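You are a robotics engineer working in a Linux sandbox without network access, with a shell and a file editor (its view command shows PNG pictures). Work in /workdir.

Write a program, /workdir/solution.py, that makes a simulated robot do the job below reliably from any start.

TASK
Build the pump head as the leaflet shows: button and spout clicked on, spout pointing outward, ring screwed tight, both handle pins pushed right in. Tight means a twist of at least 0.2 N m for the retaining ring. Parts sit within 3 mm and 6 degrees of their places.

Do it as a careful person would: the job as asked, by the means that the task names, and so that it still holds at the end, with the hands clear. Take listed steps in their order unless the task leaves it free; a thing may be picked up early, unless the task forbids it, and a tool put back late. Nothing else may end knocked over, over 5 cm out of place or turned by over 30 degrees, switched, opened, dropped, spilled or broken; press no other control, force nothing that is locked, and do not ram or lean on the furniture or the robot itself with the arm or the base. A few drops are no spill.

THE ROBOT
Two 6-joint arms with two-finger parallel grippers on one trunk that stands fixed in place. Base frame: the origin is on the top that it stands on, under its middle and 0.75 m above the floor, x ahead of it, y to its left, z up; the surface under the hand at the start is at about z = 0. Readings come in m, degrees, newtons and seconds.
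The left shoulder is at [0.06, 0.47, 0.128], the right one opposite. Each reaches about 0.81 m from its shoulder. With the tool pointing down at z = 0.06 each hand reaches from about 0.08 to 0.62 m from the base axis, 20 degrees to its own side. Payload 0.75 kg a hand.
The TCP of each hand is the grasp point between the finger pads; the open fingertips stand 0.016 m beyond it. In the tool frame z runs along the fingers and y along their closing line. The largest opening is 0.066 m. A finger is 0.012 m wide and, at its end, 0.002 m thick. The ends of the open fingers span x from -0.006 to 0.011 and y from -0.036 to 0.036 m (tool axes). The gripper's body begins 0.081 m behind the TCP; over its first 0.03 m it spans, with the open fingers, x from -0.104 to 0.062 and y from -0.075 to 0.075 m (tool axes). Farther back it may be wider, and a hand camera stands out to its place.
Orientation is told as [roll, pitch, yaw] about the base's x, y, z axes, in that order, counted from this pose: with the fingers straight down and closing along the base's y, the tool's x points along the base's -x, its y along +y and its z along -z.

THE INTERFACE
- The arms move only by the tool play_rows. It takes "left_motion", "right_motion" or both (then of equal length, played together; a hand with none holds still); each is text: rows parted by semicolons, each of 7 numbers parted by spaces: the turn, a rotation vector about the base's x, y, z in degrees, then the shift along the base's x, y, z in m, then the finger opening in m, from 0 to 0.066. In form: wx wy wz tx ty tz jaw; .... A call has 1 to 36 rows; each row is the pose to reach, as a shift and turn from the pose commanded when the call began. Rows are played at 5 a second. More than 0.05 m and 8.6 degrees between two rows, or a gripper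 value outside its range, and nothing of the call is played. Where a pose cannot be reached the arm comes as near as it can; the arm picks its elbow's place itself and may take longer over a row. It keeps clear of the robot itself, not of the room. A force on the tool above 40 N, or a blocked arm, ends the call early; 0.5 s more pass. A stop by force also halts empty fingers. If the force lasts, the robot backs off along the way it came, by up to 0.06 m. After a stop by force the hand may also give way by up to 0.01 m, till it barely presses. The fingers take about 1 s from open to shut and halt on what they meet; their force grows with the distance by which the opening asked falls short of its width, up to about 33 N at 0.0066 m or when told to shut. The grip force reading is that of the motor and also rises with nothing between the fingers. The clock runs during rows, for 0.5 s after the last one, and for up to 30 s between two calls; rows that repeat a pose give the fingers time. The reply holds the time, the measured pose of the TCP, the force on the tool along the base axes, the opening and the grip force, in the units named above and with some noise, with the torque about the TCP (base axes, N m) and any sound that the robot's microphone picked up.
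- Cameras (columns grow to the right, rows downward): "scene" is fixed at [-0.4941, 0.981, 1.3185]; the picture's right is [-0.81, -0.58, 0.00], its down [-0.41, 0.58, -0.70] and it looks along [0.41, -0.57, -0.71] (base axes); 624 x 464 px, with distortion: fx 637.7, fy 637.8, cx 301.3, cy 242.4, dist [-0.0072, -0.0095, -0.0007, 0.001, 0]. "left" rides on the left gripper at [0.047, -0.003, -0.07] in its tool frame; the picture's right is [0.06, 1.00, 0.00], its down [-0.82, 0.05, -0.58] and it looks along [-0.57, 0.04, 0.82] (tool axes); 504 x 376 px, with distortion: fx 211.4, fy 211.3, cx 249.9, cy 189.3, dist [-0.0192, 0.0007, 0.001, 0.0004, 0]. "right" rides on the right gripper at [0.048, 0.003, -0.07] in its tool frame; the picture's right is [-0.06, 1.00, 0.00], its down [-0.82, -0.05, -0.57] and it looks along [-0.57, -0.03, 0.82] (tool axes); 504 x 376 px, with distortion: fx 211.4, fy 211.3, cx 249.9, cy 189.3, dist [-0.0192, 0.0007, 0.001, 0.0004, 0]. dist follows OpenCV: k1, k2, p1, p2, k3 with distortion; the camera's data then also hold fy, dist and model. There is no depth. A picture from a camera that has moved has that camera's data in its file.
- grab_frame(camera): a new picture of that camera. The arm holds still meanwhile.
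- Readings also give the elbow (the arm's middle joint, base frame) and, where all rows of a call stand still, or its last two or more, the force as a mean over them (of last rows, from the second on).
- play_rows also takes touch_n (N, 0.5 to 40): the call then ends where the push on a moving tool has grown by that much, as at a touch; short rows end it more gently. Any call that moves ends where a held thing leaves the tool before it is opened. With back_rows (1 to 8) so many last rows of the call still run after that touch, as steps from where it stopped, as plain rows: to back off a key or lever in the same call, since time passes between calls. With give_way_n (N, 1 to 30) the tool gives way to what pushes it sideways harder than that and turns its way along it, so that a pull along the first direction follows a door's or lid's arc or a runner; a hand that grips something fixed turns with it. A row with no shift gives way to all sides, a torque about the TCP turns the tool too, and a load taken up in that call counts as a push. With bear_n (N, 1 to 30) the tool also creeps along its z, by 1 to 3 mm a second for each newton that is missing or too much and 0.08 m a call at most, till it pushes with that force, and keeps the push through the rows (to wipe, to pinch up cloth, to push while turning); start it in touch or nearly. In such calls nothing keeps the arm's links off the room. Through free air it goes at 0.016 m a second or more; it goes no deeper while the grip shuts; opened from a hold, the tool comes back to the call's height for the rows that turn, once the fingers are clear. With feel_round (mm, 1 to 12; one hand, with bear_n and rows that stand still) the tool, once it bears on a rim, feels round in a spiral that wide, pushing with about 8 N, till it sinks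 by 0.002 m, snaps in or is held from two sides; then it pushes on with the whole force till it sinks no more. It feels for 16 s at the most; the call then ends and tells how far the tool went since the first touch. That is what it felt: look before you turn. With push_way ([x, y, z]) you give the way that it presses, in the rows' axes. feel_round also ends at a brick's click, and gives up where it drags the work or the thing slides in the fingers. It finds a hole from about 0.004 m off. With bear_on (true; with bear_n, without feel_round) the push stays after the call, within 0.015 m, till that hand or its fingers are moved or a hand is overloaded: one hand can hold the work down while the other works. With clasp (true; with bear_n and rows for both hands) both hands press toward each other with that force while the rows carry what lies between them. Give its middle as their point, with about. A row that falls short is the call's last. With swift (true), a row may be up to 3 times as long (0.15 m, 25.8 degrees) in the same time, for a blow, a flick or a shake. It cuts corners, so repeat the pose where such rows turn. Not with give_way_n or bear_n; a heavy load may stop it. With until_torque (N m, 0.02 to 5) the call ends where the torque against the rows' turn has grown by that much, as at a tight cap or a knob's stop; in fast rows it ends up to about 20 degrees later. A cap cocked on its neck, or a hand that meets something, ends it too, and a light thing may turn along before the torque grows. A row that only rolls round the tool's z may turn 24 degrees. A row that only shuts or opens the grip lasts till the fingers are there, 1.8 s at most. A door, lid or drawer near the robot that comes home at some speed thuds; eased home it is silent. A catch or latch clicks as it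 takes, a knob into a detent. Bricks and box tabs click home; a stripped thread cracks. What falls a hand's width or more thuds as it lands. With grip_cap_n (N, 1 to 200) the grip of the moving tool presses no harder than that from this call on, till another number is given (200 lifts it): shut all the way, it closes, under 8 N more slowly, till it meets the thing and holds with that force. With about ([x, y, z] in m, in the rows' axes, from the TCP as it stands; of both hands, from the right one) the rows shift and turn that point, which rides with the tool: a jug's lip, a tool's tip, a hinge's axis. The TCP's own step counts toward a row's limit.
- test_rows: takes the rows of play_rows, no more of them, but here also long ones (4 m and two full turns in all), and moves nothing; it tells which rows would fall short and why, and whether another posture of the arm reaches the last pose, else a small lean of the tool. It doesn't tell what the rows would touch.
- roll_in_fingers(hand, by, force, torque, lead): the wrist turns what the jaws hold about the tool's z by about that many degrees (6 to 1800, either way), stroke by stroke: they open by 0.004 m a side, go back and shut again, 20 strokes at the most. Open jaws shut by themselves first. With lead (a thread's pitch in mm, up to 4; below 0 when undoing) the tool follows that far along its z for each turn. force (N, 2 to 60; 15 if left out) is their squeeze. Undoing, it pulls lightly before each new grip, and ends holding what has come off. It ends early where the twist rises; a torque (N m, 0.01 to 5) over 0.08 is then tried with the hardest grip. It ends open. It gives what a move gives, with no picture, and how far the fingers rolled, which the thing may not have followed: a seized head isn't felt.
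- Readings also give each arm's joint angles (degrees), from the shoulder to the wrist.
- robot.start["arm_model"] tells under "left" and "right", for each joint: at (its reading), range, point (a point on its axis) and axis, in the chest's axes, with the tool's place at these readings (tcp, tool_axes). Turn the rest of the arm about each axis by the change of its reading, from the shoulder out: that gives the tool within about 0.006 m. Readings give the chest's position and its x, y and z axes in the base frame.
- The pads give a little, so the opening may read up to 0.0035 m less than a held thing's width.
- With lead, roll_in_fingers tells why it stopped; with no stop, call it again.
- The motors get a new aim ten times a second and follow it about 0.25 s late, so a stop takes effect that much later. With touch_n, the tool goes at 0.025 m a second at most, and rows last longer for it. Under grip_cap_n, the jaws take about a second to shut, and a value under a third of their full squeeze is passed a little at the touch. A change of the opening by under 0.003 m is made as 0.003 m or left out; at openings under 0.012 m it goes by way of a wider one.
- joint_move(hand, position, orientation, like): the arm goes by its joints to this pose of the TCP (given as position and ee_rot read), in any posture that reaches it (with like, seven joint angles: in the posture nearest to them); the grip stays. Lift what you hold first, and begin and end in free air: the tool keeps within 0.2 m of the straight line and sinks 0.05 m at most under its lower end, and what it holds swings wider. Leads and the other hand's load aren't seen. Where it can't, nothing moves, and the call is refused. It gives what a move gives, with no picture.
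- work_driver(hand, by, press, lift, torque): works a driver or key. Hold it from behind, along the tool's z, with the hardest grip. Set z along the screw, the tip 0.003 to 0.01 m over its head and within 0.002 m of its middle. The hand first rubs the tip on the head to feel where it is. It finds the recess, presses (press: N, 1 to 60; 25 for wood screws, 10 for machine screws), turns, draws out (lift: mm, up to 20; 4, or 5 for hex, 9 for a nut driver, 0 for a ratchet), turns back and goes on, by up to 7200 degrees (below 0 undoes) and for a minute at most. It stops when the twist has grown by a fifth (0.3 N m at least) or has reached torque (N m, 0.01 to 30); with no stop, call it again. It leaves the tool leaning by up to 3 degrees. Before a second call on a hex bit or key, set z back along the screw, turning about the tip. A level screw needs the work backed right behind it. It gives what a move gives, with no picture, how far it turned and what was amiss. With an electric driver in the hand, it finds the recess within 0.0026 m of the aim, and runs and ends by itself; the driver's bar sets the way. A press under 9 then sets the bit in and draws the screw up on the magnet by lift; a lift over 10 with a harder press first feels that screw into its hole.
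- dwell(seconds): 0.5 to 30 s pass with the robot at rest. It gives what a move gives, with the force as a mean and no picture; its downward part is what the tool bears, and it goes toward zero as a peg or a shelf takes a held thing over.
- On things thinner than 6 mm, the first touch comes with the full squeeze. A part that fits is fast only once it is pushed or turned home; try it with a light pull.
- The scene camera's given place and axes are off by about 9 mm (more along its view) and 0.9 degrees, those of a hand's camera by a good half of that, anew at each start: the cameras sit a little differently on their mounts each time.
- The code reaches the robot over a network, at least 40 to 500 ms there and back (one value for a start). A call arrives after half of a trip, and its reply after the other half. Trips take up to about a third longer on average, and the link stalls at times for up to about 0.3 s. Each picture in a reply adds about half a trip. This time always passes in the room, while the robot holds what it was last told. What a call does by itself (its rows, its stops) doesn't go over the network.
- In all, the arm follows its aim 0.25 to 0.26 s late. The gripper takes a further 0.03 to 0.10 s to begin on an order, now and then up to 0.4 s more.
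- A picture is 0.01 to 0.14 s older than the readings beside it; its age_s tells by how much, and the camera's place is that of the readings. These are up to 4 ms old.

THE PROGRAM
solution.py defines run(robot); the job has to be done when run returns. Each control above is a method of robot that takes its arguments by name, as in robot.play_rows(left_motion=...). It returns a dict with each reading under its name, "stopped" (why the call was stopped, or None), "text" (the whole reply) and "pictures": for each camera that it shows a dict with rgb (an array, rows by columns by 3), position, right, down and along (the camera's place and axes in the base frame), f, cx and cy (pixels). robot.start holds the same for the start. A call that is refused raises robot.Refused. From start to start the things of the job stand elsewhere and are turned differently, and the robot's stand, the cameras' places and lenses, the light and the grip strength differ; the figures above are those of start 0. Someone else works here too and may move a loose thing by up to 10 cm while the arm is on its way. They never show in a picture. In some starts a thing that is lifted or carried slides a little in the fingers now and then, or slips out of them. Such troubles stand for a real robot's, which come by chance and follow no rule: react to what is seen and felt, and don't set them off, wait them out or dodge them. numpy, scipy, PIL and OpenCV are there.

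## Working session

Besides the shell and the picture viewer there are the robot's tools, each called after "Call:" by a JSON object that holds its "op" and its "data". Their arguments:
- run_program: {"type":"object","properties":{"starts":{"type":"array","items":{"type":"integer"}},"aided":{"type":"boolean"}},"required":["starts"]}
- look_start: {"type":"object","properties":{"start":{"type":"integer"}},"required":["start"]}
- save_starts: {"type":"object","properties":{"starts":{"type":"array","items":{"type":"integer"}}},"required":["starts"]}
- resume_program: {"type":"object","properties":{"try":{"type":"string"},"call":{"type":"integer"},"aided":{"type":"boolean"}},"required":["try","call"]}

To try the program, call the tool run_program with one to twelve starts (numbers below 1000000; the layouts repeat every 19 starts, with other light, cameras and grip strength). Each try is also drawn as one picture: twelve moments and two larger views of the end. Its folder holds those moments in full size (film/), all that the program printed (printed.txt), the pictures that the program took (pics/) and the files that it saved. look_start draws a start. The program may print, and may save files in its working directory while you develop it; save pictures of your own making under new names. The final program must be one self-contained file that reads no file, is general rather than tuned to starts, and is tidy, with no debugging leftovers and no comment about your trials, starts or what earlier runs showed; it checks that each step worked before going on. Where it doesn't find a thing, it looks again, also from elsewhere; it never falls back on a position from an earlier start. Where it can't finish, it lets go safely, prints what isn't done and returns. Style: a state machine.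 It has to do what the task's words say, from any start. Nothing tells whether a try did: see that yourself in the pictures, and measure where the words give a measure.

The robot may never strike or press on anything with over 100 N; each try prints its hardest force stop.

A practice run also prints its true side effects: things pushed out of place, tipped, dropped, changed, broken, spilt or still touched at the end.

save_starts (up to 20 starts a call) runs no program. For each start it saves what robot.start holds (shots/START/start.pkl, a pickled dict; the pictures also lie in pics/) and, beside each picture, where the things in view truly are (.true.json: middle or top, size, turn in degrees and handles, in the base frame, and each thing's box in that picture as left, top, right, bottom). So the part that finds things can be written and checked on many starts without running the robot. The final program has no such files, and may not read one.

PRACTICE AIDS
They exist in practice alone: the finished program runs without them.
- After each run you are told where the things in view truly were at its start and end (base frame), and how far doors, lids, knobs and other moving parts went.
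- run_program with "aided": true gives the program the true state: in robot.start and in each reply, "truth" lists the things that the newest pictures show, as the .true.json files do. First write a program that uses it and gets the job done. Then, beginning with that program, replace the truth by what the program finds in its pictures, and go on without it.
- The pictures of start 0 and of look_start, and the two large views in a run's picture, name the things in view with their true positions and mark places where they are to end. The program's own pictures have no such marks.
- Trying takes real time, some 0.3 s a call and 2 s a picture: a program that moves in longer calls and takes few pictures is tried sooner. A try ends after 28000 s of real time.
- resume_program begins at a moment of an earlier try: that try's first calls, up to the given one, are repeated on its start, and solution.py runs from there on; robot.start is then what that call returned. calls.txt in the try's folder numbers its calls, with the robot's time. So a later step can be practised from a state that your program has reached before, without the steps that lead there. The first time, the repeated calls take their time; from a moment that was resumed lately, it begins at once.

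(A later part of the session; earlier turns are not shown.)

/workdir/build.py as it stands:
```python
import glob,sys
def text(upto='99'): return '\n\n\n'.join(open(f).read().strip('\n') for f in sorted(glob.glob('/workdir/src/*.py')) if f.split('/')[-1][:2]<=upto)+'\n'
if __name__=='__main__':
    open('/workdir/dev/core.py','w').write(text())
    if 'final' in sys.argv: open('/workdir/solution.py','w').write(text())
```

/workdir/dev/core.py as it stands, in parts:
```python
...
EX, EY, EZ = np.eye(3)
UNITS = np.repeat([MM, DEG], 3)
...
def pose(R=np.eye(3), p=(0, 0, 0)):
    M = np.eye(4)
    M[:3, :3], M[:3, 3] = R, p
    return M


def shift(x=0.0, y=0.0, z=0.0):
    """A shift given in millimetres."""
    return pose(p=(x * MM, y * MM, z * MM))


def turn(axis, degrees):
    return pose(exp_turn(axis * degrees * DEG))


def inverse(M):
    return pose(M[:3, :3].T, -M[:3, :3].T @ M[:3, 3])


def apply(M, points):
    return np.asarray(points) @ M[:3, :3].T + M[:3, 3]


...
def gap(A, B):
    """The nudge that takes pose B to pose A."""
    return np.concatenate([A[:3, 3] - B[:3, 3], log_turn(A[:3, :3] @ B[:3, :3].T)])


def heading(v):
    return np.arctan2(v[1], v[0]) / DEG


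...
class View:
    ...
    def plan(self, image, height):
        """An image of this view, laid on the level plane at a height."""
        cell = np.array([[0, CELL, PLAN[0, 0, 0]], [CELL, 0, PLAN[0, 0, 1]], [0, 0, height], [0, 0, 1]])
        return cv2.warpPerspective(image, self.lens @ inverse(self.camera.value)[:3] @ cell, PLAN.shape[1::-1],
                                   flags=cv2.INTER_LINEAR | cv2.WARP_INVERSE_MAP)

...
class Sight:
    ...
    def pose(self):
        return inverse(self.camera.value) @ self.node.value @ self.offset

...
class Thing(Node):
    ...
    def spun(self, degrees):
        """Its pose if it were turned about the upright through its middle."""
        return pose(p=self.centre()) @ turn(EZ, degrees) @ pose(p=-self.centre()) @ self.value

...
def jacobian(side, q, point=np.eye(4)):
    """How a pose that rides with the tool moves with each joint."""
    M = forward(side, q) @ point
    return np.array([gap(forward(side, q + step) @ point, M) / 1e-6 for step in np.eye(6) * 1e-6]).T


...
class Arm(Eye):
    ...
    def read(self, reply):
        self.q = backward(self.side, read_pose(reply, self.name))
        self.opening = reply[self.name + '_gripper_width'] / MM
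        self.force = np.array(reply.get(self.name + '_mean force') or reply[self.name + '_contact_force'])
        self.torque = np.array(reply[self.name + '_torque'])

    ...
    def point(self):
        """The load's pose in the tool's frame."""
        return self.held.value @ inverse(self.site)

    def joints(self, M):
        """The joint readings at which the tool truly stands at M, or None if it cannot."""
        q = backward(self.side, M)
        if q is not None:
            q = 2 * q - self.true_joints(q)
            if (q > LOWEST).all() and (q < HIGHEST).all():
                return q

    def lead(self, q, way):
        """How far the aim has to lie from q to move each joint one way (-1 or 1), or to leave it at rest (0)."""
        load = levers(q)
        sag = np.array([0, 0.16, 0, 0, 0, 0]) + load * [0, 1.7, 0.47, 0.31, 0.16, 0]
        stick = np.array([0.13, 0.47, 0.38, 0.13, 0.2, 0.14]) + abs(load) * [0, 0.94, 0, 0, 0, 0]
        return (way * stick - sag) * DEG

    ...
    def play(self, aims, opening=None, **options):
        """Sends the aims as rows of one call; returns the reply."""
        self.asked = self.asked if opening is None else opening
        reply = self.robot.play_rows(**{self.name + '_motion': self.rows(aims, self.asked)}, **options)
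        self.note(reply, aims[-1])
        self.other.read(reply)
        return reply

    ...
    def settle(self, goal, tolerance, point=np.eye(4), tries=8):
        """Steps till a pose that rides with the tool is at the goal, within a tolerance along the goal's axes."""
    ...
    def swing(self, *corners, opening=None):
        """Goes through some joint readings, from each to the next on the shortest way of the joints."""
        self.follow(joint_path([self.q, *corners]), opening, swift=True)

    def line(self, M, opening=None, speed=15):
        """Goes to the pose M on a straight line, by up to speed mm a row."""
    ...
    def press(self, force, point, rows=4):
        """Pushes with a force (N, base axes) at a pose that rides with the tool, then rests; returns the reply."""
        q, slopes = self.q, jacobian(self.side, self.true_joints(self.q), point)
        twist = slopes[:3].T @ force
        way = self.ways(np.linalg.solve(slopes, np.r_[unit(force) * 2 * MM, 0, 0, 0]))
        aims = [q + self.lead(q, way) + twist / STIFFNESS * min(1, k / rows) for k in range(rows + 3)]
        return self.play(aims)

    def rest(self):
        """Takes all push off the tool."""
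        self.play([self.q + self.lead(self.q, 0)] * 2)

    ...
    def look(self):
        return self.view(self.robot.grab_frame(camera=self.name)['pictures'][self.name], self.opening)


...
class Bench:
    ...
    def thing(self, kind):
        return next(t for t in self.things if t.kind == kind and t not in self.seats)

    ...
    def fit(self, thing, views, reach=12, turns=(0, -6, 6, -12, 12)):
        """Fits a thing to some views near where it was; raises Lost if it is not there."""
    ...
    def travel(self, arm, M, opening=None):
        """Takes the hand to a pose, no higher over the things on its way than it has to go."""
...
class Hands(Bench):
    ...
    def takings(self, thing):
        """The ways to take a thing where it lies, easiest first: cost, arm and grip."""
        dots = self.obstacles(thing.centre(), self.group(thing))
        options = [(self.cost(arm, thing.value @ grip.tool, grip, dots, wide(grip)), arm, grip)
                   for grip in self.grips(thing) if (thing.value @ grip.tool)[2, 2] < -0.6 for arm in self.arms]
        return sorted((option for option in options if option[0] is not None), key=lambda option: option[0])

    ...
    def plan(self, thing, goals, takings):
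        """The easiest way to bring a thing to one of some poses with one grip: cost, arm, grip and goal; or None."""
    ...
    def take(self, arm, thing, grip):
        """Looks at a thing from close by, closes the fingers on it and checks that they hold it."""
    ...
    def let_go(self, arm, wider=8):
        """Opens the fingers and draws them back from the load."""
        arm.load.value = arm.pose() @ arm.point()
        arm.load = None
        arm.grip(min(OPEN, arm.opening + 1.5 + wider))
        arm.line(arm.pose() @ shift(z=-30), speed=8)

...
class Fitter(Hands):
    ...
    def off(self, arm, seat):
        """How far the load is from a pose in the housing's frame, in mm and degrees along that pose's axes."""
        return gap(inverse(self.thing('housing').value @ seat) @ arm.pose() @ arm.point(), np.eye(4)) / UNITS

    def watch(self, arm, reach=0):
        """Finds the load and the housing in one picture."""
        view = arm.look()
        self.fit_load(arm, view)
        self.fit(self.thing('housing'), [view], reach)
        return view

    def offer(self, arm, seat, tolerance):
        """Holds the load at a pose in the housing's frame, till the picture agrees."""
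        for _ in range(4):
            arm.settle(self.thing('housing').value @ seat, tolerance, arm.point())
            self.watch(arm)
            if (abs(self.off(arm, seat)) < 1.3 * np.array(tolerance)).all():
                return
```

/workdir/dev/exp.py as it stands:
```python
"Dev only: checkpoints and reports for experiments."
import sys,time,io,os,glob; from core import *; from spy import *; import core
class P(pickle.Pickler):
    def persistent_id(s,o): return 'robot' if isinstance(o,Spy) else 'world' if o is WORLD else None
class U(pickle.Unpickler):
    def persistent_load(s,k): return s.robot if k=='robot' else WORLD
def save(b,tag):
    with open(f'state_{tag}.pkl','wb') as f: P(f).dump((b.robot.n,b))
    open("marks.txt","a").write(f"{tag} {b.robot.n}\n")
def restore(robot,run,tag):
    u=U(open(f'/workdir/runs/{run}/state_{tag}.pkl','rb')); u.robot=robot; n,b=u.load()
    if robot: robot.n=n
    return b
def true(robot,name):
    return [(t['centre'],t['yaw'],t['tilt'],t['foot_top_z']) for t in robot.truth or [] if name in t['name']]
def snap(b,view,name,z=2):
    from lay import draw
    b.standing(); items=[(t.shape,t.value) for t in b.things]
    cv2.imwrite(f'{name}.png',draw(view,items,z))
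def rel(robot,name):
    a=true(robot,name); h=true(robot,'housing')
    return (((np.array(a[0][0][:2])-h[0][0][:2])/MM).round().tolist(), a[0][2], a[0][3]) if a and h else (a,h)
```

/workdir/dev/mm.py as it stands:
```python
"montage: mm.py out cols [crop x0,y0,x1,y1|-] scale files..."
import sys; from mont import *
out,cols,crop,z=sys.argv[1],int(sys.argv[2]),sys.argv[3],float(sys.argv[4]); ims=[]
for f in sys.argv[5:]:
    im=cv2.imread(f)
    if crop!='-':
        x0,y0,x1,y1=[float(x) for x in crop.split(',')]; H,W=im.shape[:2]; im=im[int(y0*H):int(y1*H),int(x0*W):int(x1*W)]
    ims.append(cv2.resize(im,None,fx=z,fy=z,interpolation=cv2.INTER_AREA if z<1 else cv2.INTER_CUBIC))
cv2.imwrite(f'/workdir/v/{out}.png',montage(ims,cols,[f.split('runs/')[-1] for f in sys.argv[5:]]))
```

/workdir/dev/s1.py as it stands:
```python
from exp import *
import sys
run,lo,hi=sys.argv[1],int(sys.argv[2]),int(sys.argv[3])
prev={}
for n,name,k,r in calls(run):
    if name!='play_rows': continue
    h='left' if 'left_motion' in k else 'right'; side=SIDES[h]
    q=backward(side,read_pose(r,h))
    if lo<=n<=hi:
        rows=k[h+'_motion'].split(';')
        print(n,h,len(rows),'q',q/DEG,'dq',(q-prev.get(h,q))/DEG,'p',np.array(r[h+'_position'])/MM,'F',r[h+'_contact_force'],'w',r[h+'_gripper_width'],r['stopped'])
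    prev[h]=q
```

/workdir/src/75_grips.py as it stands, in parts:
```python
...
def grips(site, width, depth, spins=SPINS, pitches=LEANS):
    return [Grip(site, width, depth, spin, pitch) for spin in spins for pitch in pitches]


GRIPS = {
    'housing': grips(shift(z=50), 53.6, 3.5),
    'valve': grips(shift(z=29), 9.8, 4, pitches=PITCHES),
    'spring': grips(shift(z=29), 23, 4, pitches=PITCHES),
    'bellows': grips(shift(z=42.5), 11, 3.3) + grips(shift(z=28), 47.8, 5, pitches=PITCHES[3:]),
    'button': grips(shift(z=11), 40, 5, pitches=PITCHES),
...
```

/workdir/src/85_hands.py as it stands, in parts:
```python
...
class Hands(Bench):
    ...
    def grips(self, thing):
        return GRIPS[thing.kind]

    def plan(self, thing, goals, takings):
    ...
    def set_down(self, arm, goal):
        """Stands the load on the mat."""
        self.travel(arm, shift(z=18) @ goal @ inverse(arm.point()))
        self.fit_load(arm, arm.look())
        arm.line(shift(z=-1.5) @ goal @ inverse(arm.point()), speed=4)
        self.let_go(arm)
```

Call:
{"op": "run_program", "data": {"starts": [2,4,8,3], "aided": true}}

```text
start 2: the program ran to its end; ended at 328 s after 174 calls; force stops 0; side effects: none; picture: runs/022_start2/film.png
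truly, at the start (base frame, m): pump housing middle [0.272, 0.025, 0.027], turned 107.0 degrees; air valve middle [0.453, -0.009, 0.017], turned 157.0 degrees; pump spring middle [0.405, -0.001, 0.017], turned -123.0 degrees; pump bellows middle [0.451, -0.103, 0.023], turned -85.0 degrees; carrying handle middle [0.326, -0.176, 0.008], turned -87.0 degrees; handle pin middle [0.366, 0.246, 0.016], turned 93.0 degrees; handle pin middle [0.366, 0.171, 0.016], turned 93.0 degrees; pump button middle [0.125, -0.08, 0.009], turned 162.0 degrees; retaining ring middle [0.301, -0.355, 0.01], turned 133.0 degrees; pouring spout middle [0.316, 0.365, 0.007], turned -5.0 degrees; leaflet middle [0.611, 0.04, 0.133], turned -90.0 degrees
truly, at the end (base frame, m): pump housing middle [0.263, -0.005, 0.027], turned 89.0 degrees; air valve middle [0.262, -0.005, 0.031], turned -86.0 degrees; pump spring middle [0.262, -0.004, 0.037], turned -129.0 degrees; pump bellows middle [0.263, -0.004, 0.043], turned -57.0 degrees; carrying handle middle [0.326, -0.176, 0.008], turned -87.0 degrees; handle pin middle [0.366, 0.246, 0.016], turned 93.0 degrees; handle pin middle [0.366, 0.171, 0.016], turned 93.0 degrees; pump button middle [0.125, -0.08, 0.009], turned 162.0 degrees; retaining ring middle [0.301, -0.355, 0.01], turned 133.0 degrees; pouring spout middle [0.316, 0.365, 0.007], turned -5.0 degrees; bezel ring middle [0.369, 0.59, 0.006], turned -90.0 degrees; leaflet middle [0.611, 0.04, 0.133], turned -90.0 degrees
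valve right cost 3.4 w 8.5 sc 0.45 [ 1.06  0.02  3.85 -0.08  0.13  0.04]
  calls 6 off [ 0.58 -0.46 29.18 -0.28  0.24  0.76] ([1.0, 0.0], 1, [0.031, 0.065])
  in [ 2.37  1.87 15.37  2.29 -2.76  0.22] ([0.0, 0.0], 0, [0.018, 0.052]) [1.  2.8 0.9]
  done ([0.0, 0.0], 0, [0.014, 0.048])
spring left cost 2.9 w 22.1 sc 0.47 [-1.23 -0.05 -0.24  0.13  0.02 -0.06]
  calls 6 off [-0.12 -0.09 32.38 -0.91 -0.68 -0.6 ] ([0.0, 1.0], 6, [0.034, 0.071])
  in [ 0.76 -1.39 18.22 -0.4  -0.17  0.23] ([0.0, -1.0], 7, [0.02, 0.058]) [ 2.3 -4.7  0.8]
  done ([-1.0, 1.0], 0, [0.02, 0.054])
bellows right cost 1.2 w 11.8 sc 0.59 [-0.49 -0.02 -0.24  0.15 -0.34 -0.01]
  calls 5 off [-0.08  0.02 56.85 -0.38  0.13 -0.25] ([0.0, -1.0], 0, [0.057, 0.103])
  in [-0.85  1.07 20.41  0.09  2.33  0.29] ([0.0, 1.0], 0, [0.02, 0.066]) [2.4 8.7 6.4]
  done ([0.0, 1.0], 0, [0.02, 0.066])

start 4: the program ran to its end; ended at 312 s after 146 calls; force stops 0; side effects: none; picture: runs/022_start4/film.png
truly, at the start (base frame, m): pump housing middle [0.251, 0.019, 0.027], turned -162.0 degrees; air valve middle [0.448, 0.151, 0.017], turned 93.0 degrees; pump spring middle [0.443, 0.255, 0.017], turned -100.0 degrees; pump bellows middle [0.189, -0.279, 0.023], turned 105.0 degrees; carrying handle middle [0.376, -0.186, 0.008], turned 180.0 degrees; handle pin middle [0.366, 0.246, 0.016], turned 93.0 degrees; handle pin middle [0.366, 0.171, 0.016], turned 93.0 degrees; pump button middle [0.148, -0.152, 0.009], turned 45.0 degrees; retaining ring middle [0.289, -0.298, 0.01], turned 61.0 degrees; pouring spout middle [0.224, 0.321, 0.007], turned 3.0 degrees; leaflet middle [0.607, -0.027, 0.133], turned -93.0 degrees
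truly, at the end (base frame, m): pump housing middle [0.239, -0.001, 0.027], turned 90.0 degrees; air valve middle [0.239, -0.002, 0.031], turned -13.0 degrees; pump spring middle [0.238, -0.001, 0.037], turned 10.0 degrees; pump bellows middle [0.24, -0.001, 0.043], turned -30.0 degrees; carrying handle middle [0.376, -0.186, 0.008], turned 180.0 degrees; handle pin middle [0.366, 0.246, 0.016], turned 93.0 degrees; handle pin middle [0.366, 0.171, 0.016], turned 93.0 degrees; pump button middle [0.148, -0.152, 0.009], turned 45.0 degrees; retaining ring middle [0.289, -0.298, 0.01], turned 61.0 degrees; pouring spout middle [0.224, 0.321, 0.007], turned 3.0 degrees; bezel ring middle [0.369, 0.59, 0.006], turned -90.0 degrees; push button middle [0.274, 0.636, 0.008], turned -90.0 degrees; bezel ring middle [0.369, 0.675, 0.006], turned -90.0 degrees; leaflet middle [0.607, -0.027, 0.133], turned -93.0 degrees
valve left cost 1.3 w 8.7 sc 0.43 [ 0.93 -0.04  0.12  0.11  0.38  0.02]
  calls 1 off [-0.6   0.42 28.79  0.26 -0.02  0.26] ([0.0, 0.0], 1, [0.03, 0.064])
  in [-0.03  1.26 14.8   2.2   0.5  -0.18] ([-1.0, -1.0], 0, [0.016, 0.05]) [ 4.1 -8.1  1.7]
  done ([-1.0, -1.0], 0, [0.014, 0.048])
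spring left cost 2.2 w 22.0 sc 0.55 [ 1.03  0.03  1.13  0.07 -0.13  0.  ]
  calls 2 off [-0.55  0.21 32.21  0.92  0.47 -0.03] ([-2.0, -1.0], 0, [0.033, 0.067])
  in [ 0.67 -0.78 19.81  0.04  0.29  0.25] ([-1.0, 0.0], 1, [0.02, 0.055]) [-0.1  2.4 -1.9]
  done ([-1.0, 0.0], 0, [0.02, 0.054])
bellows right cost 2.0 w 10.7 sc 0.65 [ 0.53  0.11 -0.33 -0.12 -0.26 -0.02]
  calls 4 off [-0.12 -0.18 57.43 -0.03 -0.01 -2.19] ([-1.0, -1.0], 0, [0.056, 0.103])
  in [-0.14  1.71 20.99  2.72 -1.35 -0.17] ([0.0, 0.0], 0, [0.02, 0.066]) [ 0.  -1.3  1.2]
  done ([1.0, 0.0], 0, [0.02, 0.066])

start 8: the program ran to its end; ended at 333 s after 155 calls; force stops 0; side effects: none; picture: runs/022_start8/film.png
truly, at the start (base frame, m): pump housing middle [0.174, -0.013, 0.027], turned -75.0 degrees; air valve middle [0.321, -0.116, 0.017], turned -165.0 degrees; pump spring middle [0.267, 0.091, 0.017], turned -73.0 degrees; pump bellows middle [0.353, 0.015, 0.023], turned -76.0 degrees; carrying handle middle [0.363, -0.315, 0.008], turned 34.0 degrees; handle pin middle [0.266, 0.246, 0.016], turned 93.0 degrees; handle pin middle [0.266, 0.171, 0.016], turned 93.0 degrees; pump button middle [0.25, -0.155, 0.009], turned 173.0 degrees; retaining ring middle [0.209, -0.311, 0.01], turned 26.0 degrees; pouring spout middle [0.182, 0.279, 0.015], turned 151.0 degrees; leaflet middle [0.521, 0.03, 0.133], turned -92.0 degrees
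truly, at the end (base frame, m): pump housing middle [0.207, -0.001, 0.027], turned -90.0 degrees; pump bellows middle [0.207, -0.001, 0.043], turned -15.0 degrees; carrying handle middle [0.363, -0.315, 0.008], turned 34.0 degrees; handle pin middle [0.266, 0.246, 0.016], turned 93.0 degrees; handle pin middle [0.266, 0.171, 0.016], turned 93.0 degrees; pump button middle [0.25, -0.155, 0.009], turned 173.0 degrees; retaining ring middle [0.209, -0.311, 0.01], turned 26.0 degrees; pouring spout middle [0.182, 0.279, 0.015], turned 151.0 degrees; leaflet middle [0.521, 0.03, 0.133], turned -92.0 degrees
valve right cost 1.2 w 8.4 sc 0.62 [ 0.35  0.02  0.67  0.   -1.48 -0.04]
  calls 1 off [ 0.22  0.46 27.67 -0.27 -0.05  0.22] ([1.0, 0.0], 2, [0.029, 0.063])
  in [ 0.13  0.1  14.94 -0.18 -0.07 -0.03] ([1.0, 0.0], 2, [0.016, 0.05]) [1.3 4.4 0.8]
  done ([1.0, 0.0], 0, [0.014, 0.048])
spring left cost 2.1 w 22.4 sc 0.49 [-0.89  0.02  0.75  0.12 -1.08  0.02]
  calls 5 off [-0.2  -0.24 32.2   0.41 -0.36  0.29] ([0.0, -1.0], 0, [0.034, 0.068])
  in [ 0.94 -0.43 19.13 -0.16 -0.31 -0.38] ([0.0, -1.0], 1, [0.02, 0.054]) [ 1.3 -4.9 -0.6]
  done ([1.0, 0.0], 0, [0.02, 0.054])
bellows left cost 1.2 w 10.5 sc 0.55 [ 0.62 -0.12  0.47  0.28  0.5   0.03]
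  calls 3 off [-0.12 -0.17 56.28 -0.32  0.31  0.07] ([-1.0, 0.0], 1, [0.056, 0.103])
  in [ 0.63  6.69 21.99 13.01  0.27 -1.01] ([0.0, 0.0], 1, [0.02, 0.067]) [ 0.8 -2.   0. ]
  done ([0.0, 0.0], 0, [0.02, 0.066])

start 3: the program crashed; ended at 344 s after 148 calls; force stops 0; side effects: pump bellows is still touched; picture: runs/022_start3/film.png
truly, at the start (base frame, m): pump housing middle [0.169, 0.063, 0.027], turned 122.0 degrees; air valve middle [0.341, 0.024, 0.017], turned -144.0 degrees; pump spring middle [0.37, 0.257, 0.017], turned -140.0 degrees; pump bellows middle [0.254, -0.103, 0.023], turned 100.0 degrees; carrying handle middle [0.379, -0.249, 0.008], turned -139.0 degrees; handle pin middle [0.266, 0.296, 0.016], turned 93.0 degrees; handle pin middle [0.266, 0.221, 0.016], turned 93.0 degrees; pump button middle [0.091, -0.08, 0.009], turned -75.0 degrees; retaining ring middle [0.122, -0.277, 0.01], turned 13.0 degrees; pouring spout middle [0.224, 0.348, 0.024], turned -101.0 degrees; leaflet middle [0.527, 0.06, 0.133], turned -89.0 degrees
truly, at the end (base frame, m): pump housing middle [0.213, 0.004, 0.027], turned 90.0 degrees; air valve middle [0.212, 0.004, 0.031], turned 46.0 degrees; pump spring middle [0.212, 0.004, 0.037], turned -21.0 degrees; pump bellows middle [0.212, 0.004, 0.05], turned -169.0 degrees; carrying handle middle [0.379, -0.249, 0.008], turned -139.0 degrees; handle pin middle [0.266, 0.296, 0.016], turned 93.0 degrees; handle pin middle [0.266, 0.221, 0.016], turned 93.0 degrees; pump button middle [0.091, -0.08, 0.009], turned -75.0 degrees; retaining ring middle [0.122, -0.277, 0.01], turned 13.0 degrees; pouring spout middle [0.224, 0.348, 0.024], turned -101.0 degrees; bezel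 ring middle [0.269, 0.64, 0.006], turned -90.0 degrees; leaflet middle [0.527, 0.06, 0.133], turned -89.0 degrees; push button middle [0.174, 0.686, 0.008], turned -90.0 degrees; bezel ring middle [0.269, 0.725, 0.006], turned -90.0 degrees
valve left cost 1.3 w 8.5 sc 0.37 [ 0.58  0.02  1.2  -0.02  3.05 -0.02]
  calls 5 off [-0.2  -0.27 29.04 -0.02  0.4  -0.29] ([0.0, 0.0], 1, [0.029, 0.064])
  in [ 0.72 -0.33 16.12 -0.04 -0.02  0.06] ([-1.0, 0.0], 1, [0.017, 0.051]) [ 2.8 -8.1  1.7]
  done ([-1.0, 0.0], 0, [0.014, 0.048])
spring left cost 2.1 w 22.3 sc 0.59 [ 1.28  0.07  0.8  -0.01 -1.18 -0.08]
  calls 1 off [-0.69  0.57 32.52  0.71  0.31  0.2 ] ([-1.0, -1.0], 1, [0.033, 0.068])
  in [ 0.08 -0.41 19.41  0.07  0.33 -0.06] ([-1.0, 0.0], 1, [0.02, 0.055]) [ 0.8 -5.6  0. ]
  done ([-1.0, 0.0], 0, [0.02, 0.054])
bellows right cost 1.5 w 10.4 sc 0.68 [ 0.83  0.13  0.93 -0.13  0.03 -0.05]
  calls 1 off [-0.27 -0.15 56.33  0.01  0.02  0.08] ([0.0, -1.0], 0, [0.056, 0.102])
Traceback (most recent call last):
  File "solution.py", line 24, in run
    r=stack(b,kind,above,entry,z,tol,wider)
  File "solution.py", line 15, in stack
    arm.line(h.value@seat@shift(z=z)@inverse(arm.point()),speed=3); v=b.watch(arm); snap(b,v,kind+'_in',3); print('  in',b.off(arm,seat),rel(robot,NAME[kind]),arm.force)
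                                                                      ~~~~~~~^^^^^
  File "/workdir/dev/core.py", line 1415, in watch
    self.fit(self.thing('housing'), [view], reach)
    ~~~~~~~~^^^^^^^^^^^^^^^^^^^^^^^^^^^^^^^^^^^^^^
  File "/workdir/dev/core.py", line 1236, in fit
    raise Lost(thing)
core.Lost: the housing is not where it was
```

```bash
cd /workdir/dev && python3 s1.py 022_start3 140 150; python3 mm.py a 3 0.2,0.0,0.8,0.8 0.55 ../runs/022_start2/{valve_in,spring_in,bellows_in}.png ../runs/022_start8/{spring_done,bellows_in,bellows_done}.png; cat ../runs/022_start*/marks.txt | tr '\n' ' '
```

```text
140 right 12 q [68.67 18.06 87.28  1.09 66.87 33.54] dq [  1.61   8.07 -11.8    7.89   4.54 139.45] p [226.3 -34.6 117.6] F [-3.6, -11.2, -2.7] w 0.0104 None
141 right 12 q [ 69.81  23.18  79.6    6.24  69.92 124.44] dq [ 1.15  5.11 -7.67  5.15  3.05 90.9 ] p [210.3  -2.1 117. ] F [-4.1, -10.5, -1.8] w 0.0104 None
142 right 5 q [ 69.82  23.35  79.29   6.41  69.85 127.98] dq [ 0.01  0.17 -0.32  0.16 -0.07  3.54] p [210.3  -0.3 117.4] F [1.4, 3.1, 1.3] w 0.0104 None
144 right 5 q [ 69.82  24.6   78.91   6.25  69.58 128.21] dq [-0.01  1.25 -0.38 -0.16 -0.27  0.24] p [211.7   1.7 108.8] F [-1.0, -1.5, -2.8] w 0.0104 None
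146 right 12 q [ 69.83  25.99  81.7    6.19  65.29 128.02] dq [ 0.01  1.39  2.8  -0.06 -4.28 -0.19] p [212.5   1.9  83.2] F [1.0, 3.0, 3.4] w 0.0104 None
147 right 9 q [ 69.97  26.11  82.45   6.57  63.34 127.65] dq [ 0.14  0.12  0.74  0.38 -1.95 -0.37] p [211.5   5.3  79.1] F [0.0, 3.1, 8.4] w 0.0105 None
survey 52 housing 69 valve_offered 100 valve 106 spring_offered 136 spring 142 bellows_offered 167 bellows 174 survey 52 housing 74 valve_offered 95 valve 101 spring_offered 117 spring 123 bellows_offered 145 survey 52 housing 71 valve_offered 87 valve 93 spring_offered 110 spring 116 bellows_offered 139 bellows 146 survey 52 housing 73 valve_offered 89 valve 95 spring_offered 121 spring 127 bellows_offered 148 bellows 155 
```

View /workdir/v/a.png

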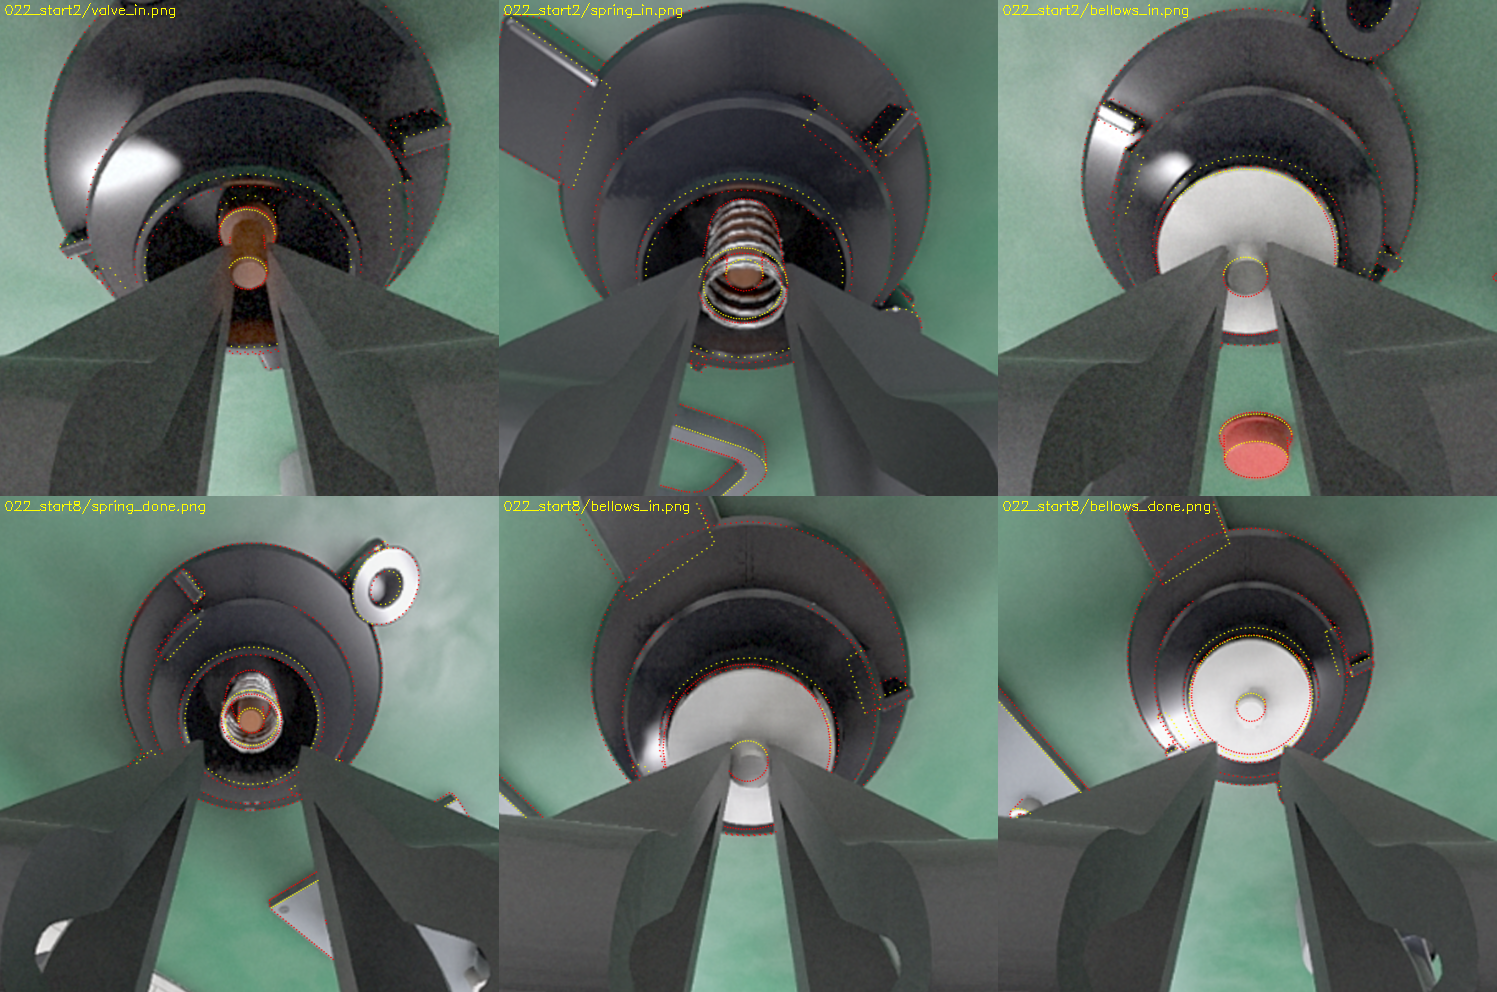

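```bash
cd /workdir && cat >> dev/exp.py <<'E'
NAME=dict(valve='valve',spring='spring',bellows='bellows',button='pump button',ring='retaining',spout='spout',handle='carrying',pin='pin')
def sounds(r): return [l for l in r['text'].split('\n') if not l.startswith(('left_','right_','chest','clock','left joints','right joints'))]
def here(): return os.getcwd().split('start')[-1]
E
cat > solution.py <<'E'
import sys; sys.path.insert(0,'/workdir/dev')
from exp import *
def run(robot):
    robot=Spy(robot); b=restore(robot,f'022_start{here()}','bellows'); h=b.thing('housing')
    for t in b.seats:
        if t.kind!='valve': b.seats[t]=b.seats[t]@shift(z=6)
    kind='button'; th=b.thing(kind); z=58
    cost,arm,grip,goal=b.plan(th,[h.value@shift(z=z)@turn(EZ,a) for a in SPINS],b.takings(th)); seat=inverse(h.value)@goal@shift(z=-z)
    b.take(arm,th,grip); print(kind,arm.name,'cost %.1f w %.1f sc %.2f'%(cost,arm.opening,th.score),gap(arm.held.value,grip.held)/UNITS)
    b.travel(arm,h.value@seat@shift(z=80)@inverse(arm.point())); v=b.watch(arm,25); snap(b,v,'above',3)
    arm.line(h.value@seat@shift(z=69)@inverse(arm.point()),speed=6); n=robot.n
    b.offer(arm,seat@shift(z=68.5),[.5,.5,1,1,1,10]); print('  calls',robot.n-n,'off',b.off(arm,seat),rel(robot,NAME[kind]))
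    save(b,kind+'_offered')
    for z in (65,62,59,56):
        arm.line(h.value@seat@shift(z=z)@inverse(arm.point()),speed=3); print(z,b.off(arm,seat),arm.force,sounds(robot.last))
    v=arm.look(); print(rel(robot,NAME[kind]))
    for F in (8,16,24):
        r=arm.press(-F*EZ,arm.point()); print(F,b.off(arm,seat),arm.force,sounds(r))
    v=arm.look(); print(rel(robot,NAME[kind]),rel(robot,'bellows')); arm.rest(); b.let_go(arm); b.seats[th]=seat@shift(z=58)
    v=arm.look(); b.fit(h,[v]); snap(b,v,'done',3); print(rel(robot,NAME[kind]),rel(robot,'bellows')); save(b,'button')
E
```

```text
(no output)
```

Call:
{"op": "resume_program", "data": {"try": "022_start4", "call": 146, "aided": true}}

```text
start 4: the program ran to its end; ended at 369 s after 33 calls; force stops 0; side effects: none; picture: runs/023_start4/film.png
truly, at the start (base frame, m): pump housing middle [0.251, 0.019, 0.027], turned -162.0 degrees; air valve middle [0.448, 0.151, 0.017], turned 93.0 degrees; pump spring middle [0.443, 0.255, 0.017], turned -100.0 degrees; pump bellows middle [0.189, -0.279, 0.023], turned 105.0 degrees; carrying handle middle [0.376, -0.186, 0.008], turned 180.0 degrees; handle pin middle [0.366, 0.246, 0.016], turned 93.0 degrees; handle pin middle [0.366, 0.171, 0.016], turned 93.0 degrees; pump button middle [0.148, -0.152, 0.009], turned 45.0 degrees; retaining ring middle [0.289, -0.298, 0.01], turned 61.0 degrees; pouring spout middle [0.224, 0.321, 0.007], turned 3.0 degrees; leaflet middle [0.607, -0.027, 0.133], turned -93.0 degrees
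truly, at the end (base frame, m): pump housing middle [0.239, -0.001, 0.027], turned 90.0 degrees; air valve middle [0.239, -0.002, 0.031], turned -13.0 degrees; pump spring middle [0.238, -0.001, 0.037], turned 10.0 degrees; pump bellows middle [0.239, -0.001, 0.043], turned -29.0 degrees; carrying handle middle [0.376, -0.186, 0.008], turned 180.0 degrees; handle pin middle [0.366, 0.246, 0.016], turned 93.0 degrees; handle pin middle [0.366, 0.171, 0.016], turned 93.0 degrees; pump button middle [0.239, -0.001, 0.067], turned -92.0 degrees; retaining ring middle [0.289, -0.298, 0.01], turned 61.0 degrees; pouring spout middle [0.224, 0.321, 0.007], turned 3.0 degrees; bezel ring middle [0.369, 0.59, 0.006], turned -90.0 degrees; push button middle [0.274, 0.636, 0.008], turned -90.0 degrees; bezel ring middle [0.369, 0.675, 0.006], turned -90.0 degrees; leaflet middle [0.607, -0.027, 0.133], turned -93.0 degrees
button right cost 1.4 w 40.0 sc 0.57 [ 0.38  0.1   0.86 -0.23  0.03  0.02]
  calls 2 off [-0.03  0.13 68.13 -0.12 -0.21  0.18] ([0.0, 0.0], 0, [0.068, 0.086])
65 [-0.84  1.01 66.07 -0.04  0.08  0.2 ] [2.2 6.5 1.6] []
62 [ 0.35  1.5  62.57  0.12 -0.08  0.22] [-2.4 -7.4 -4. ] []
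59 [-0.17  0.16 59.39 -0.03  0.17  0.03] [1.5 4.9 0.7] []
56 [-1.01 -0.28 59.2  -0.28  0.36 -0.07] [2.8 5.8 6. ] []
([0.0, 1.0], 0, [0.059, 0.077])
8 [-0.58  0.03 57.9  -0.19  0.33 -0.06] [ 2.95  7.61 16.  ] ['heard: snap']
16 [-0.56  0.12 57.84 -0.3   0.67 -0.05] [ 0.92  2.95 19.88] []
24 [ 0.07 -0.1  54.64 -0.3   0.67  0.07] [ 2.29  7.34 25.31] []
([0.0, 0.0], 0, [0.058, 0.076]) ([0.0, 0.0], 0, [0.02, 0.066])
([0.0, 0.0], 0, [0.058, 0.076]) ([0.0, 0.0], 0, [0.02, 0.066])
```

```bash
cd /workdir && cat > solution.py <<'E'
import sys; sys.path.insert(0,'/workdir/dev')
from exp import *
def run(robot):
    robot=Spy(robot); b=restore(robot,f'023_start{here()}','button'); h=b.thing('housing')
    kind='ring'; th=b.thing(kind); z=50
    T=[t for t in b.takings(th) if abs(t[2].held[2,2])>.999]
    cost,arm,grip,goal=b.plan(th,[h.value@shift(z=z)@turn(EZ,a) for a in SPINS],T)
    b.take(arm,th,grip); print(kind,arm.name,'cost %.1f w %.1f sc %.2f'%(cost,arm.opening,th.score),gap(arm.held.value,grip.held)/UNITS)
    def q6(a):
        q=arm.joints(h.value@shift(z=z)@turn(EZ,a)@grip.tool); return 9 if q is None else abs(q[5]*arm.side-150*DEG)
    seat=turn(EZ,min(SPINS,key=q6))
    b.travel(arm,h.value@seat@shift(z=86)@inverse(arm.point())); v=b.watch(arm,25); snap(b,v,'above',3); print(arm.q/DEG)
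    arm.line(h.value@seat@shift(z=63)@inverse(arm.point()),speed=6); n=robot.n
    b.offer(arm,seat@shift(z=62),[.5,.5,1,.6,.6,10]); print('  calls',robot.n-n,'off',b.off(arm,seat),rel(robot,NAME[kind]))
    save(b,kind+'_offered')
    for z in (58,55,52,49):
        arm.line(h.value@seat@shift(z=z)@inverse(arm.point()),speed=3); print(z,b.off(arm,seat),arm.force,sounds(robot.last))
    v=arm.look(); print(rel(robot,NAME[kind])); snap(b,v,'on',3); save(b,'ring_on')
    for k in range(10):
        P=arm.pose()@arm.point(); path=[arm.joints(P@turn(EZ,-a)@inverse(arm.point())) for a in (5,10,15,20,25,30,30)]
        if any(q is None for q in path): break
        J=jacobian(arm.side,arm.q,arm.point()); push=J[:3].T@(-6*EZ)/STIFFNESS
        w=np.array([0,0,0,0,0,np.sign(path[-1][5]-arm.q[5])])
        r=arm.play([q+arm.lead(q,w)+push for q in path]); v=arm.look()
        print(k,b.off(arm,seat),arm.force,arm.torque,sounds(r),true(robot,'retaining')[0][1:],true(robot,'housing')[0][:2])
    save(b,'ring_turned')
E
```

```text
(no output)
```

Call:
{"op": "resume_program", "data": {"try": "023_start4", "call": 179, "aided": true}}

```text
start 4: the program ran to its end; ended at 450 s after 50 calls; force stops 0; side effects: pump ring is still touched; picture: runs/024_start4/film.png
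truly, at the start (base frame, m): pump housing middle [0.251, 0.019, 0.027], turned -162.0 degrees; air valve middle [0.448, 0.151, 0.017], turned 93.0 degrees; pump spring middle [0.443, 0.255, 0.017], turned -100.0 degrees; pump bellows middle [0.189, -0.279, 0.023], turned 105.0 degrees; carrying handle middle [0.376, -0.186, 0.008], turned 180.0 degrees; handle pin middle [0.366, 0.246, 0.016], turned 93.0 degrees; handle pin middle [0.366, 0.171, 0.016], turned 93.0 degrees; pump button middle [0.148, -0.152, 0.009], turned 45.0 degrees; retaining ring middle [0.289, -0.298, 0.01], turned 61.0 degrees; pouring spout middle [0.224, 0.321, 0.007], turned 3.0 degrees; leaflet middle [0.607, -0.027, 0.133], turned -93.0 degrees
truly, at the end (base frame, m): pump housing middle [0.238, -0.009, 0.027], turned 51.0 degrees; carrying handle middle [0.376, -0.186, 0.008], turned 180.0 degrees; handle pin middle [0.366, 0.246, 0.016], turned 93.0 degrees; handle pin middle [0.366, 0.171, 0.016], turned 93.0 degrees; pump button middle [0.238, -0.009, 0.067], turned -132.0 degrees; retaining ring middle [0.238, -0.009, 0.059], turned -66.0 degrees; pouring spout middle [0.224, 0.321, 0.007], turned 3.0 degrees; bezel ring middle [0.369, 0.59, 0.006], turned -90.0 degrees; push button middle [0.274, 0.636, 0.008], turned -90.0 degrees; bezel ring middle [0.369, 0.675, 0.006], turned -90.0 degrees; leaflet middle [0.607, -0.027, 0.133], turned -93.0 degrees
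ring right cost 2.9 w 59.7 sc 0.59 [-0.62  0.23 -0.18  0.18 -0.99 -0.04]
[  68.5    29.74   70.14    1.04   80.19 -154.87]
  calls 6 off [ 0.02  0.11 62.39 -0.2   0.24 -0.06] ([-2.0, -1.0], 0, [0.063, 0.082])
58 [ 0.04  1.23 58.35  0.01 -0.   -0.15] [-2.9 -7.6 -3.4] []
55 [-0.23 -0.88 54.26 -0.21  0.01  0.06] [ 1.4  4.5 -0.5] []
52 [ 0.08  0.62 51.86 -0.02  0.13  0.07] [-0.1 -1.  -2.9] []
49 [ 0.05  0.35 51.77 -0.16  0.09  0.08] [-1.5 -4.9 -0.4] []
([0.0, 0.0], 0, [0.052, 0.071])
0 [ -0.65   0.91  51.58  -0.16  -0.02 -29.52] [2.2 7.5 5.7] [-0.41  0.06  0.03] [] (-159.0, 0, [0.052, 0.071]) ([0.24, -0.003, 0.027], 84.0)
1 [ -2.05   2.14  51.62  -0.35  -0.02 -59.41] [ 0.4 -1.8  2. ] [0.01 0.   0.07] [] (171.0, 0, [0.052, 0.071]) ([0.241, -0.005, 0.027], 82.0)
2 [ -2.07   3.81  51.52  -0.41  -0.12 -89.4 ] [-2.4 -5.5 -1.4] [ 0.19 -0.08  0.03] [] (141.0, 1, [0.052, 0.071]) ([0.241, -0.006, 0.028], 78.0)
3 [  -2.36    5.48   51.2    -0.37   -0.28 -119.31] [-3.  -8.7 -1.8] [ 0.22 -0.08  0.05] [] (111.0, 1, [0.051, 0.071]) ([0.241, -0.008, 0.028], 66.0)
4 [  -1.52    6.31   51.08   -0.5    -0.42 -148.71] [-0.3  0.   2. ] [0.14 0.06 0.07] [] (81.0, 1, [0.051, 0.071]) ([0.24, -0.009, 0.028], 55.0)
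5 [  -1.4     6.53   50.47   -0.69   -0.46 -178.11] [0.3 1.8 1.7] [0.24 0.05 0.1 ] [] (52.0, 1, [0.051, 0.071]) ([0.24, -0.009, 0.027], 54.0)
6 [ -1.     6.68  49.64   0.44   0.37 152.39] [0.9 3.6 3.9] [0.25 0.04 0.09] [] (23.0, 0, [0.05, 0.07]) ([0.239, -0.009, 0.027], 53.0)
7 [ -0.29   6.59  49.32   0.38   0.11 123.2 ] [3.8 9.  6.9] [-0.01  0.02  0.12] [] (-7.0, 0, [0.05, 0.069]) ([0.238, -0.009, 0.027], 52.0)
8 [-0.42  6.37 48.92  0.54  0.18 93.81] [ 3.4 10.   7.3] [-0.14  0.05  0.11] [] (-36.0, 0, [0.05, 0.069]) ([0.238, -0.009, 0.027], 52.0)
9 [-0.53  6.17 48.73  0.31  0.21 63.91] [ 4.3 10.   8.7] [-0.31  0.29  0.1 ] [] (-66.0, 0, [0.049, 0.069]) ([0.238, -0.009, 0.027], 51.0)
```

```bash
cd /workdir && cat > solution.py <<'E'
import sys; sys.path.insert(0,'/workdir/dev')
from exp import *
def run(robot):
    robot=Spy(robot); b=restore(robot,f'024_start{here()}','ring_turned'); h=b.thing('housing')
    arm=[a for a in b.arms if a.load][0]; th=arm.load
    arm.rest(); h.value=pose(p=(arm.pose()@arm.point())[:3,3]*[1,1,0])@turn(EZ,-39); arm.load=None; b.seats[th]=shift(z=49)
    for stroke in range(2):
        arm.grip(66); q=arm.q.copy(); q[5]=150*DEG*arm.side; arm.swing(q); v=arm.look(); b.fit(h,[v],6,range(-40,41,5)); snap(b,v,f's{stroke}',3)
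        M=pose(p=apply(h.value,[0,0,0.062]))@turn(EZ,heading(-arm.pose()[:3,0]))@DOWN
        print(h.score,arm.settle(M,[.5,.5,1,.5,.5,10])); arm.grip(0); print(arm.opening,rel(robot,'retaining'))
        F=15; r=arm.press(-F*EZ,np.eye(4)); aim=arm.aim.copy(); z0=arm.pose()[2,3]
        for k in range(10):
            aims=[aim-np.r_[0,0,0,0,0,a*DEG*arm.side] for a in (6,12,18,24,30,30)]; aim=aims[-1]
            r=arm.play(aims); v=arm.look()
            print(k,'z %.1f lag %.2f'%((arm.pose()[2,3]-z0)/MM,(aim-arm.q)[5]/DEG),arm.force,arm.torque,sounds(r),true(robot,'retaining')[0][1:],true(robot,'housing')[0][:2])
            if abs(arm.torque[2])>0.9: break
        arm.rest()
        if abs(arm.torque[2])>0.9: break
    arm.grip(66); arm.line(shift(z=40)@arm.pose()); v=arm.look(); b.fit(h,[v],10,range(-180,180,5)); snap(b,v,'end',3); save(b,'ring')
E
```

```text
(no output)
```

Call:
{"op": "resume_program", "data": {"try": "024_start4", "call": 229, "aided": true}}

```text
start 4: the program ran to its end; ended at 548 s after 67 calls; force stops 0; side effects: none; picture: runs/025_start4/film.png
truly, at the start (base frame, m): pump housing middle [0.251, 0.019, 0.027], turned -162.0 degrees; air valve middle [0.448, 0.151, 0.017], turned 93.0 degrees; pump spring middle [0.443, 0.255, 0.017], turned -100.0 degrees; pump bellows middle [0.189, -0.279, 0.023], turned 105.0 degrees; carrying handle middle [0.376, -0.186, 0.008], turned 180.0 degrees; handle pin middle [0.366, 0.246, 0.016], turned 93.0 degrees; handle pin middle [0.366, 0.171, 0.016], turned 93.0 degrees; pump button middle [0.148, -0.152, 0.009], turned 45.0 degrees; retaining ring middle [0.289, -0.298, 0.01], turned 61.0 degrees; pouring spout middle [0.224, 0.321, 0.007], turned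 3.0 degrees; leaflet middle [0.607, -0.027, 0.133], turned -93.0 degrees
truly, at the end (base frame, m): pump housing middle [0.234, -0.011, 0.027], turned -145.0 degrees; carrying handle middle [0.376, -0.186, 0.008], turned 180.0 degrees; handle pin middle [0.366, 0.246, 0.016], turned 93.0 degrees; handle pin middle [0.366, 0.171, 0.016], turned 93.0 degrees; pump button middle [0.233, -0.012, 0.067], turned 32.0 degrees; retaining ring middle [0.234, -0.011, 0.059], turned 62.0 degrees; pouring spout middle [0.224, 0.321, 0.007], turned 3.0 degrees; bezel ring middle [0.369, 0.59, 0.006], turned -90.0 degrees; push button middle [0.274, 0.636, 0.008], turned -90.0 degrees; bezel ring middle [0.369, 0.675, 0.006], turned -90.0 degrees; leaflet middle [0.607, -0.027, 0.133], turned -93.0 degrees
0.43525730395522094 0.8813723831984164
59.4 ([0.0, 0.0], 0, [0.049, 0.068])
0 z 0.1 lag 1.81 [-0.1 -1.7 17.6] [-0.1  -0.34  0.39] [] (-90.0, 0, [0.049, 0.068]) ([0.241, -0.01, 0.027], 55.0)
1 z 0.0 lag 1.85 [ 2.7  1.5 21.5] [-0.37 -0.05  0.43] [] (-120.0, 0, [0.049, 0.068]) ([0.243, -0.012, 0.027], 25.0)
2 z -0.1 lag 1.86 [ 4.3  1.9 23.1] [-0.47  0.45  0.41] [] (-150.0, 0, [0.049, 0.068]) ([0.243, -0.013, 0.027], -5.0)
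3 z 0.1 lag 1.64 [ 1.3 -1.6 20.3] [0.05 0.38 0.36] [] (180.0, 0, [0.049, 0.068]) ([0.242, -0.013, 0.027], -35.0)
4 z 0.1 lag 1.33 [-1.2 -8.2 18.2] [0.15 0.12 0.34] [] (150.0, 0, [0.049, 0.068]) ([0.24, -0.013, 0.027], -65.0)
5 z -0.1 lag 1.44 [ 0.1 -4.1 18.7] [ 0.03 -0.01  0.39] [] (120.0, 0, [0.049, 0.068]) ([0.239, -0.012, 0.027], -93.0)
6 z 0.1 lag 1.70 [ 0.  -0.1 20. ] [-0.06  0.04  0.42] [] (90.0, 0, [0.049, 0.068]) ([0.238, -0.011, 0.027], -123.0)
7 z 0.1 lag 1.61 [-0.2 -1.5 18.9] [ 0.12 -0.14  0.38] [] (60.0, 0, [0.049, 0.068]) ([0.237, -0.01, 0.027], -153.0)
8 z -0.0 lag 1.65 [ 0.7  2.7 19.7] [ 0.09 -0.18  0.37] [] (30.0, 0, [0.049, 0.068]) ([0.237, -0.009, 0.027], 177.0)
9 z -0.0 lag 1.91 [-0.8  2.5 21.1] [-0.11 -0.22  0.41] [] (0.0, 0, [0.049, 0.068]) ([0.238, -0.009, 0.027], 148.0)
0.3575140245926948 0.7246794833680961
60.0 ([0.0, 0.0], 0, [0.049, 0.068])
0 z 0.1 lag 1.69 [ 2.9  5.3 22. ] [-0.43  0.03  0.42] [] (-28.0, 0, [0.049, 0.068]) ([0.238, -0.011, 0.027], 124.0)
1 z 0.1 lag 1.63 [ 1.6 -0.5 18.5] [-0.11 -0.14  0.46] [] (-58.0, 0, [0.049, 0.068]) ([0.24, -0.013, 0.027], 94.0)
2 z 0.0 lag 1.64 [ 2.2 -4.5 22.9] [-0.37  0.52  0.37] [] (-88.0, 0, [0.049, 0.068]) ([0.24, -0.014, 0.027], 64.0)
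3 z 0.4 lag 1.96 [ 1.1  0.  22.5] [-0.4   0.27  0.44] [] (-118.0, 0, [0.049, 0.068]) ([0.238, -0.014, 0.027], 35.0)
4 z -0.0 lag 1.86 [-0.4 -5.1 19.1] [0.01 0.19 0.42] [] (-148.0, 0, [0.049, 0.068]) ([0.238, -0.013, 0.027], 5.0)
5 z 0.2 lag 1.95 [ 0.8  2.6 23.2] [-0.23  0.23  0.42] [] (-178.0, 0, [0.049, 0.068]) ([0.234, -0.011, 0.027], -25.0)
6 z 0.2 lag 1.89 [ 0.3  1.  21.4] [0.03 0.02 0.44] [] (152.0, 0, [0.049, 0.068]) ([0.234, -0.011, 0.027], -55.0)
7 z 0.2 lag 1.84 [-3.3 -3.1 17.2] [ 0.21 -0.21  0.39] [] (122.0, 0, [0.049, 0.068]) ([0.233, -0.011, 0.027], -85.0)
8 z 0.3 lag 1.54 [-2.2 -2.1 18.9] [ 0.4  -0.14  0.32] [] (92.0, 0, [0.049, 0.068]) ([0.233, -0.01, 0.027], -115.0)
9 z 0.3 lag 1.56 [-0.6 -0.7 18.1] [ 0.15 -0.21  0.34] [] (62.0, 0, [0.049, 0.068]) ([0.234, -0.01, 0.027], -145.0)
```

```bash
cd /workdir
python3 - <<'E'
s=open('/workdir/src/85_hands.py').read()
s=s.replace('''        return GRIPS[thing.kind]
''','''        ringed = thing.kind == 'housing' and any(t.kind == 'ring' for t in self.seats)
        return GRIPS['pump' if ringed else thing.kind]
''')
open('/workdir/src/85_hands.py','w').write(s)
s=open('/workdir/src/75_grips.py').read()
s=s.replace('''    'valve': grips(''','''    'pump': grips(shift(z=60), 59.8, 6),
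    'valve': grips(''')
open('/workdir/src/75_grips.py','w').write(s)
E
python3 build.py; cat > solution.py <<'E'
import sys; sys.path.insert(0,'/workdir/dev')
from exp import *
def run(robot):
    robot=Spy(robot); b=restore(robot,f'025_start{here()}','ring'); h=b.thing('housing'); print(heading(h.value[:3,0]),h.score)
    h.value=h.spun(125-heading(h.value[:3,0]))
    cost,arm,grip,goal=b.plan(h,[shift(260,30,0)@turn(EZ,180)],b.takings(h))
    b.take(arm,h,grip); b.set_down(arm,goal); v=arm.look(); b.fit(h,[v]); print(arm.name,h.score,true(robot,'housing')); save(b,'moved')
    kind='handle'; th=b.thing(kind); z=26
    cost,arm,grip,goal=b.plan(th,[h.value@shift(z=z)],b.takings(th))
    b.take(arm,th,grip); print(kind,arm.name,'cost %.1f w %.1f sc %.2f'%(cost,arm.opening,th.score),gap(arm.held.value,grip.held)/UNITS)
    b.travel(arm,h.value@shift(-5,0,85)@inverse(arm.point())); v=b.watch(arm,25); snap(b,v,'above',3)
    arm.line(h.value@shift(-4,0,49)@inverse(arm.point()),speed=6); n=robot.n
    b.offer(arm,shift(-4,0,48),[1,.5,1,.6,.6,.5]); print('  calls',robot.n-n,'off',b.off(arm,np.eye(4)),rel(robot,NAME[kind])); snap(b,b.watch(arm),'offered',3)
    save(b,kind+'_offered')
    for x,z in ((-4,41),(-4,33),(-4,27),(0,26),(3,26)):
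        arm.line(h.value@shift(x,0,z)@inverse(arm.point()),speed=3); v=b.watch(arm,3); print(x,z,b.off(arm,np.eye(4)),arm.force,sounds(robot.last),true(robot,'housing'),true(robot,'carrying'))
    snap(b,v,'in',3); b.let_go(arm); b.seats[th]=shift(z=26); v=arm.look(); b.fit(h,[v]); snap(b,v,'done',3); print(true(robot,'housing'),true(robot,'carrying')); save(b,'handle')
E
```

```text
(no output)
```

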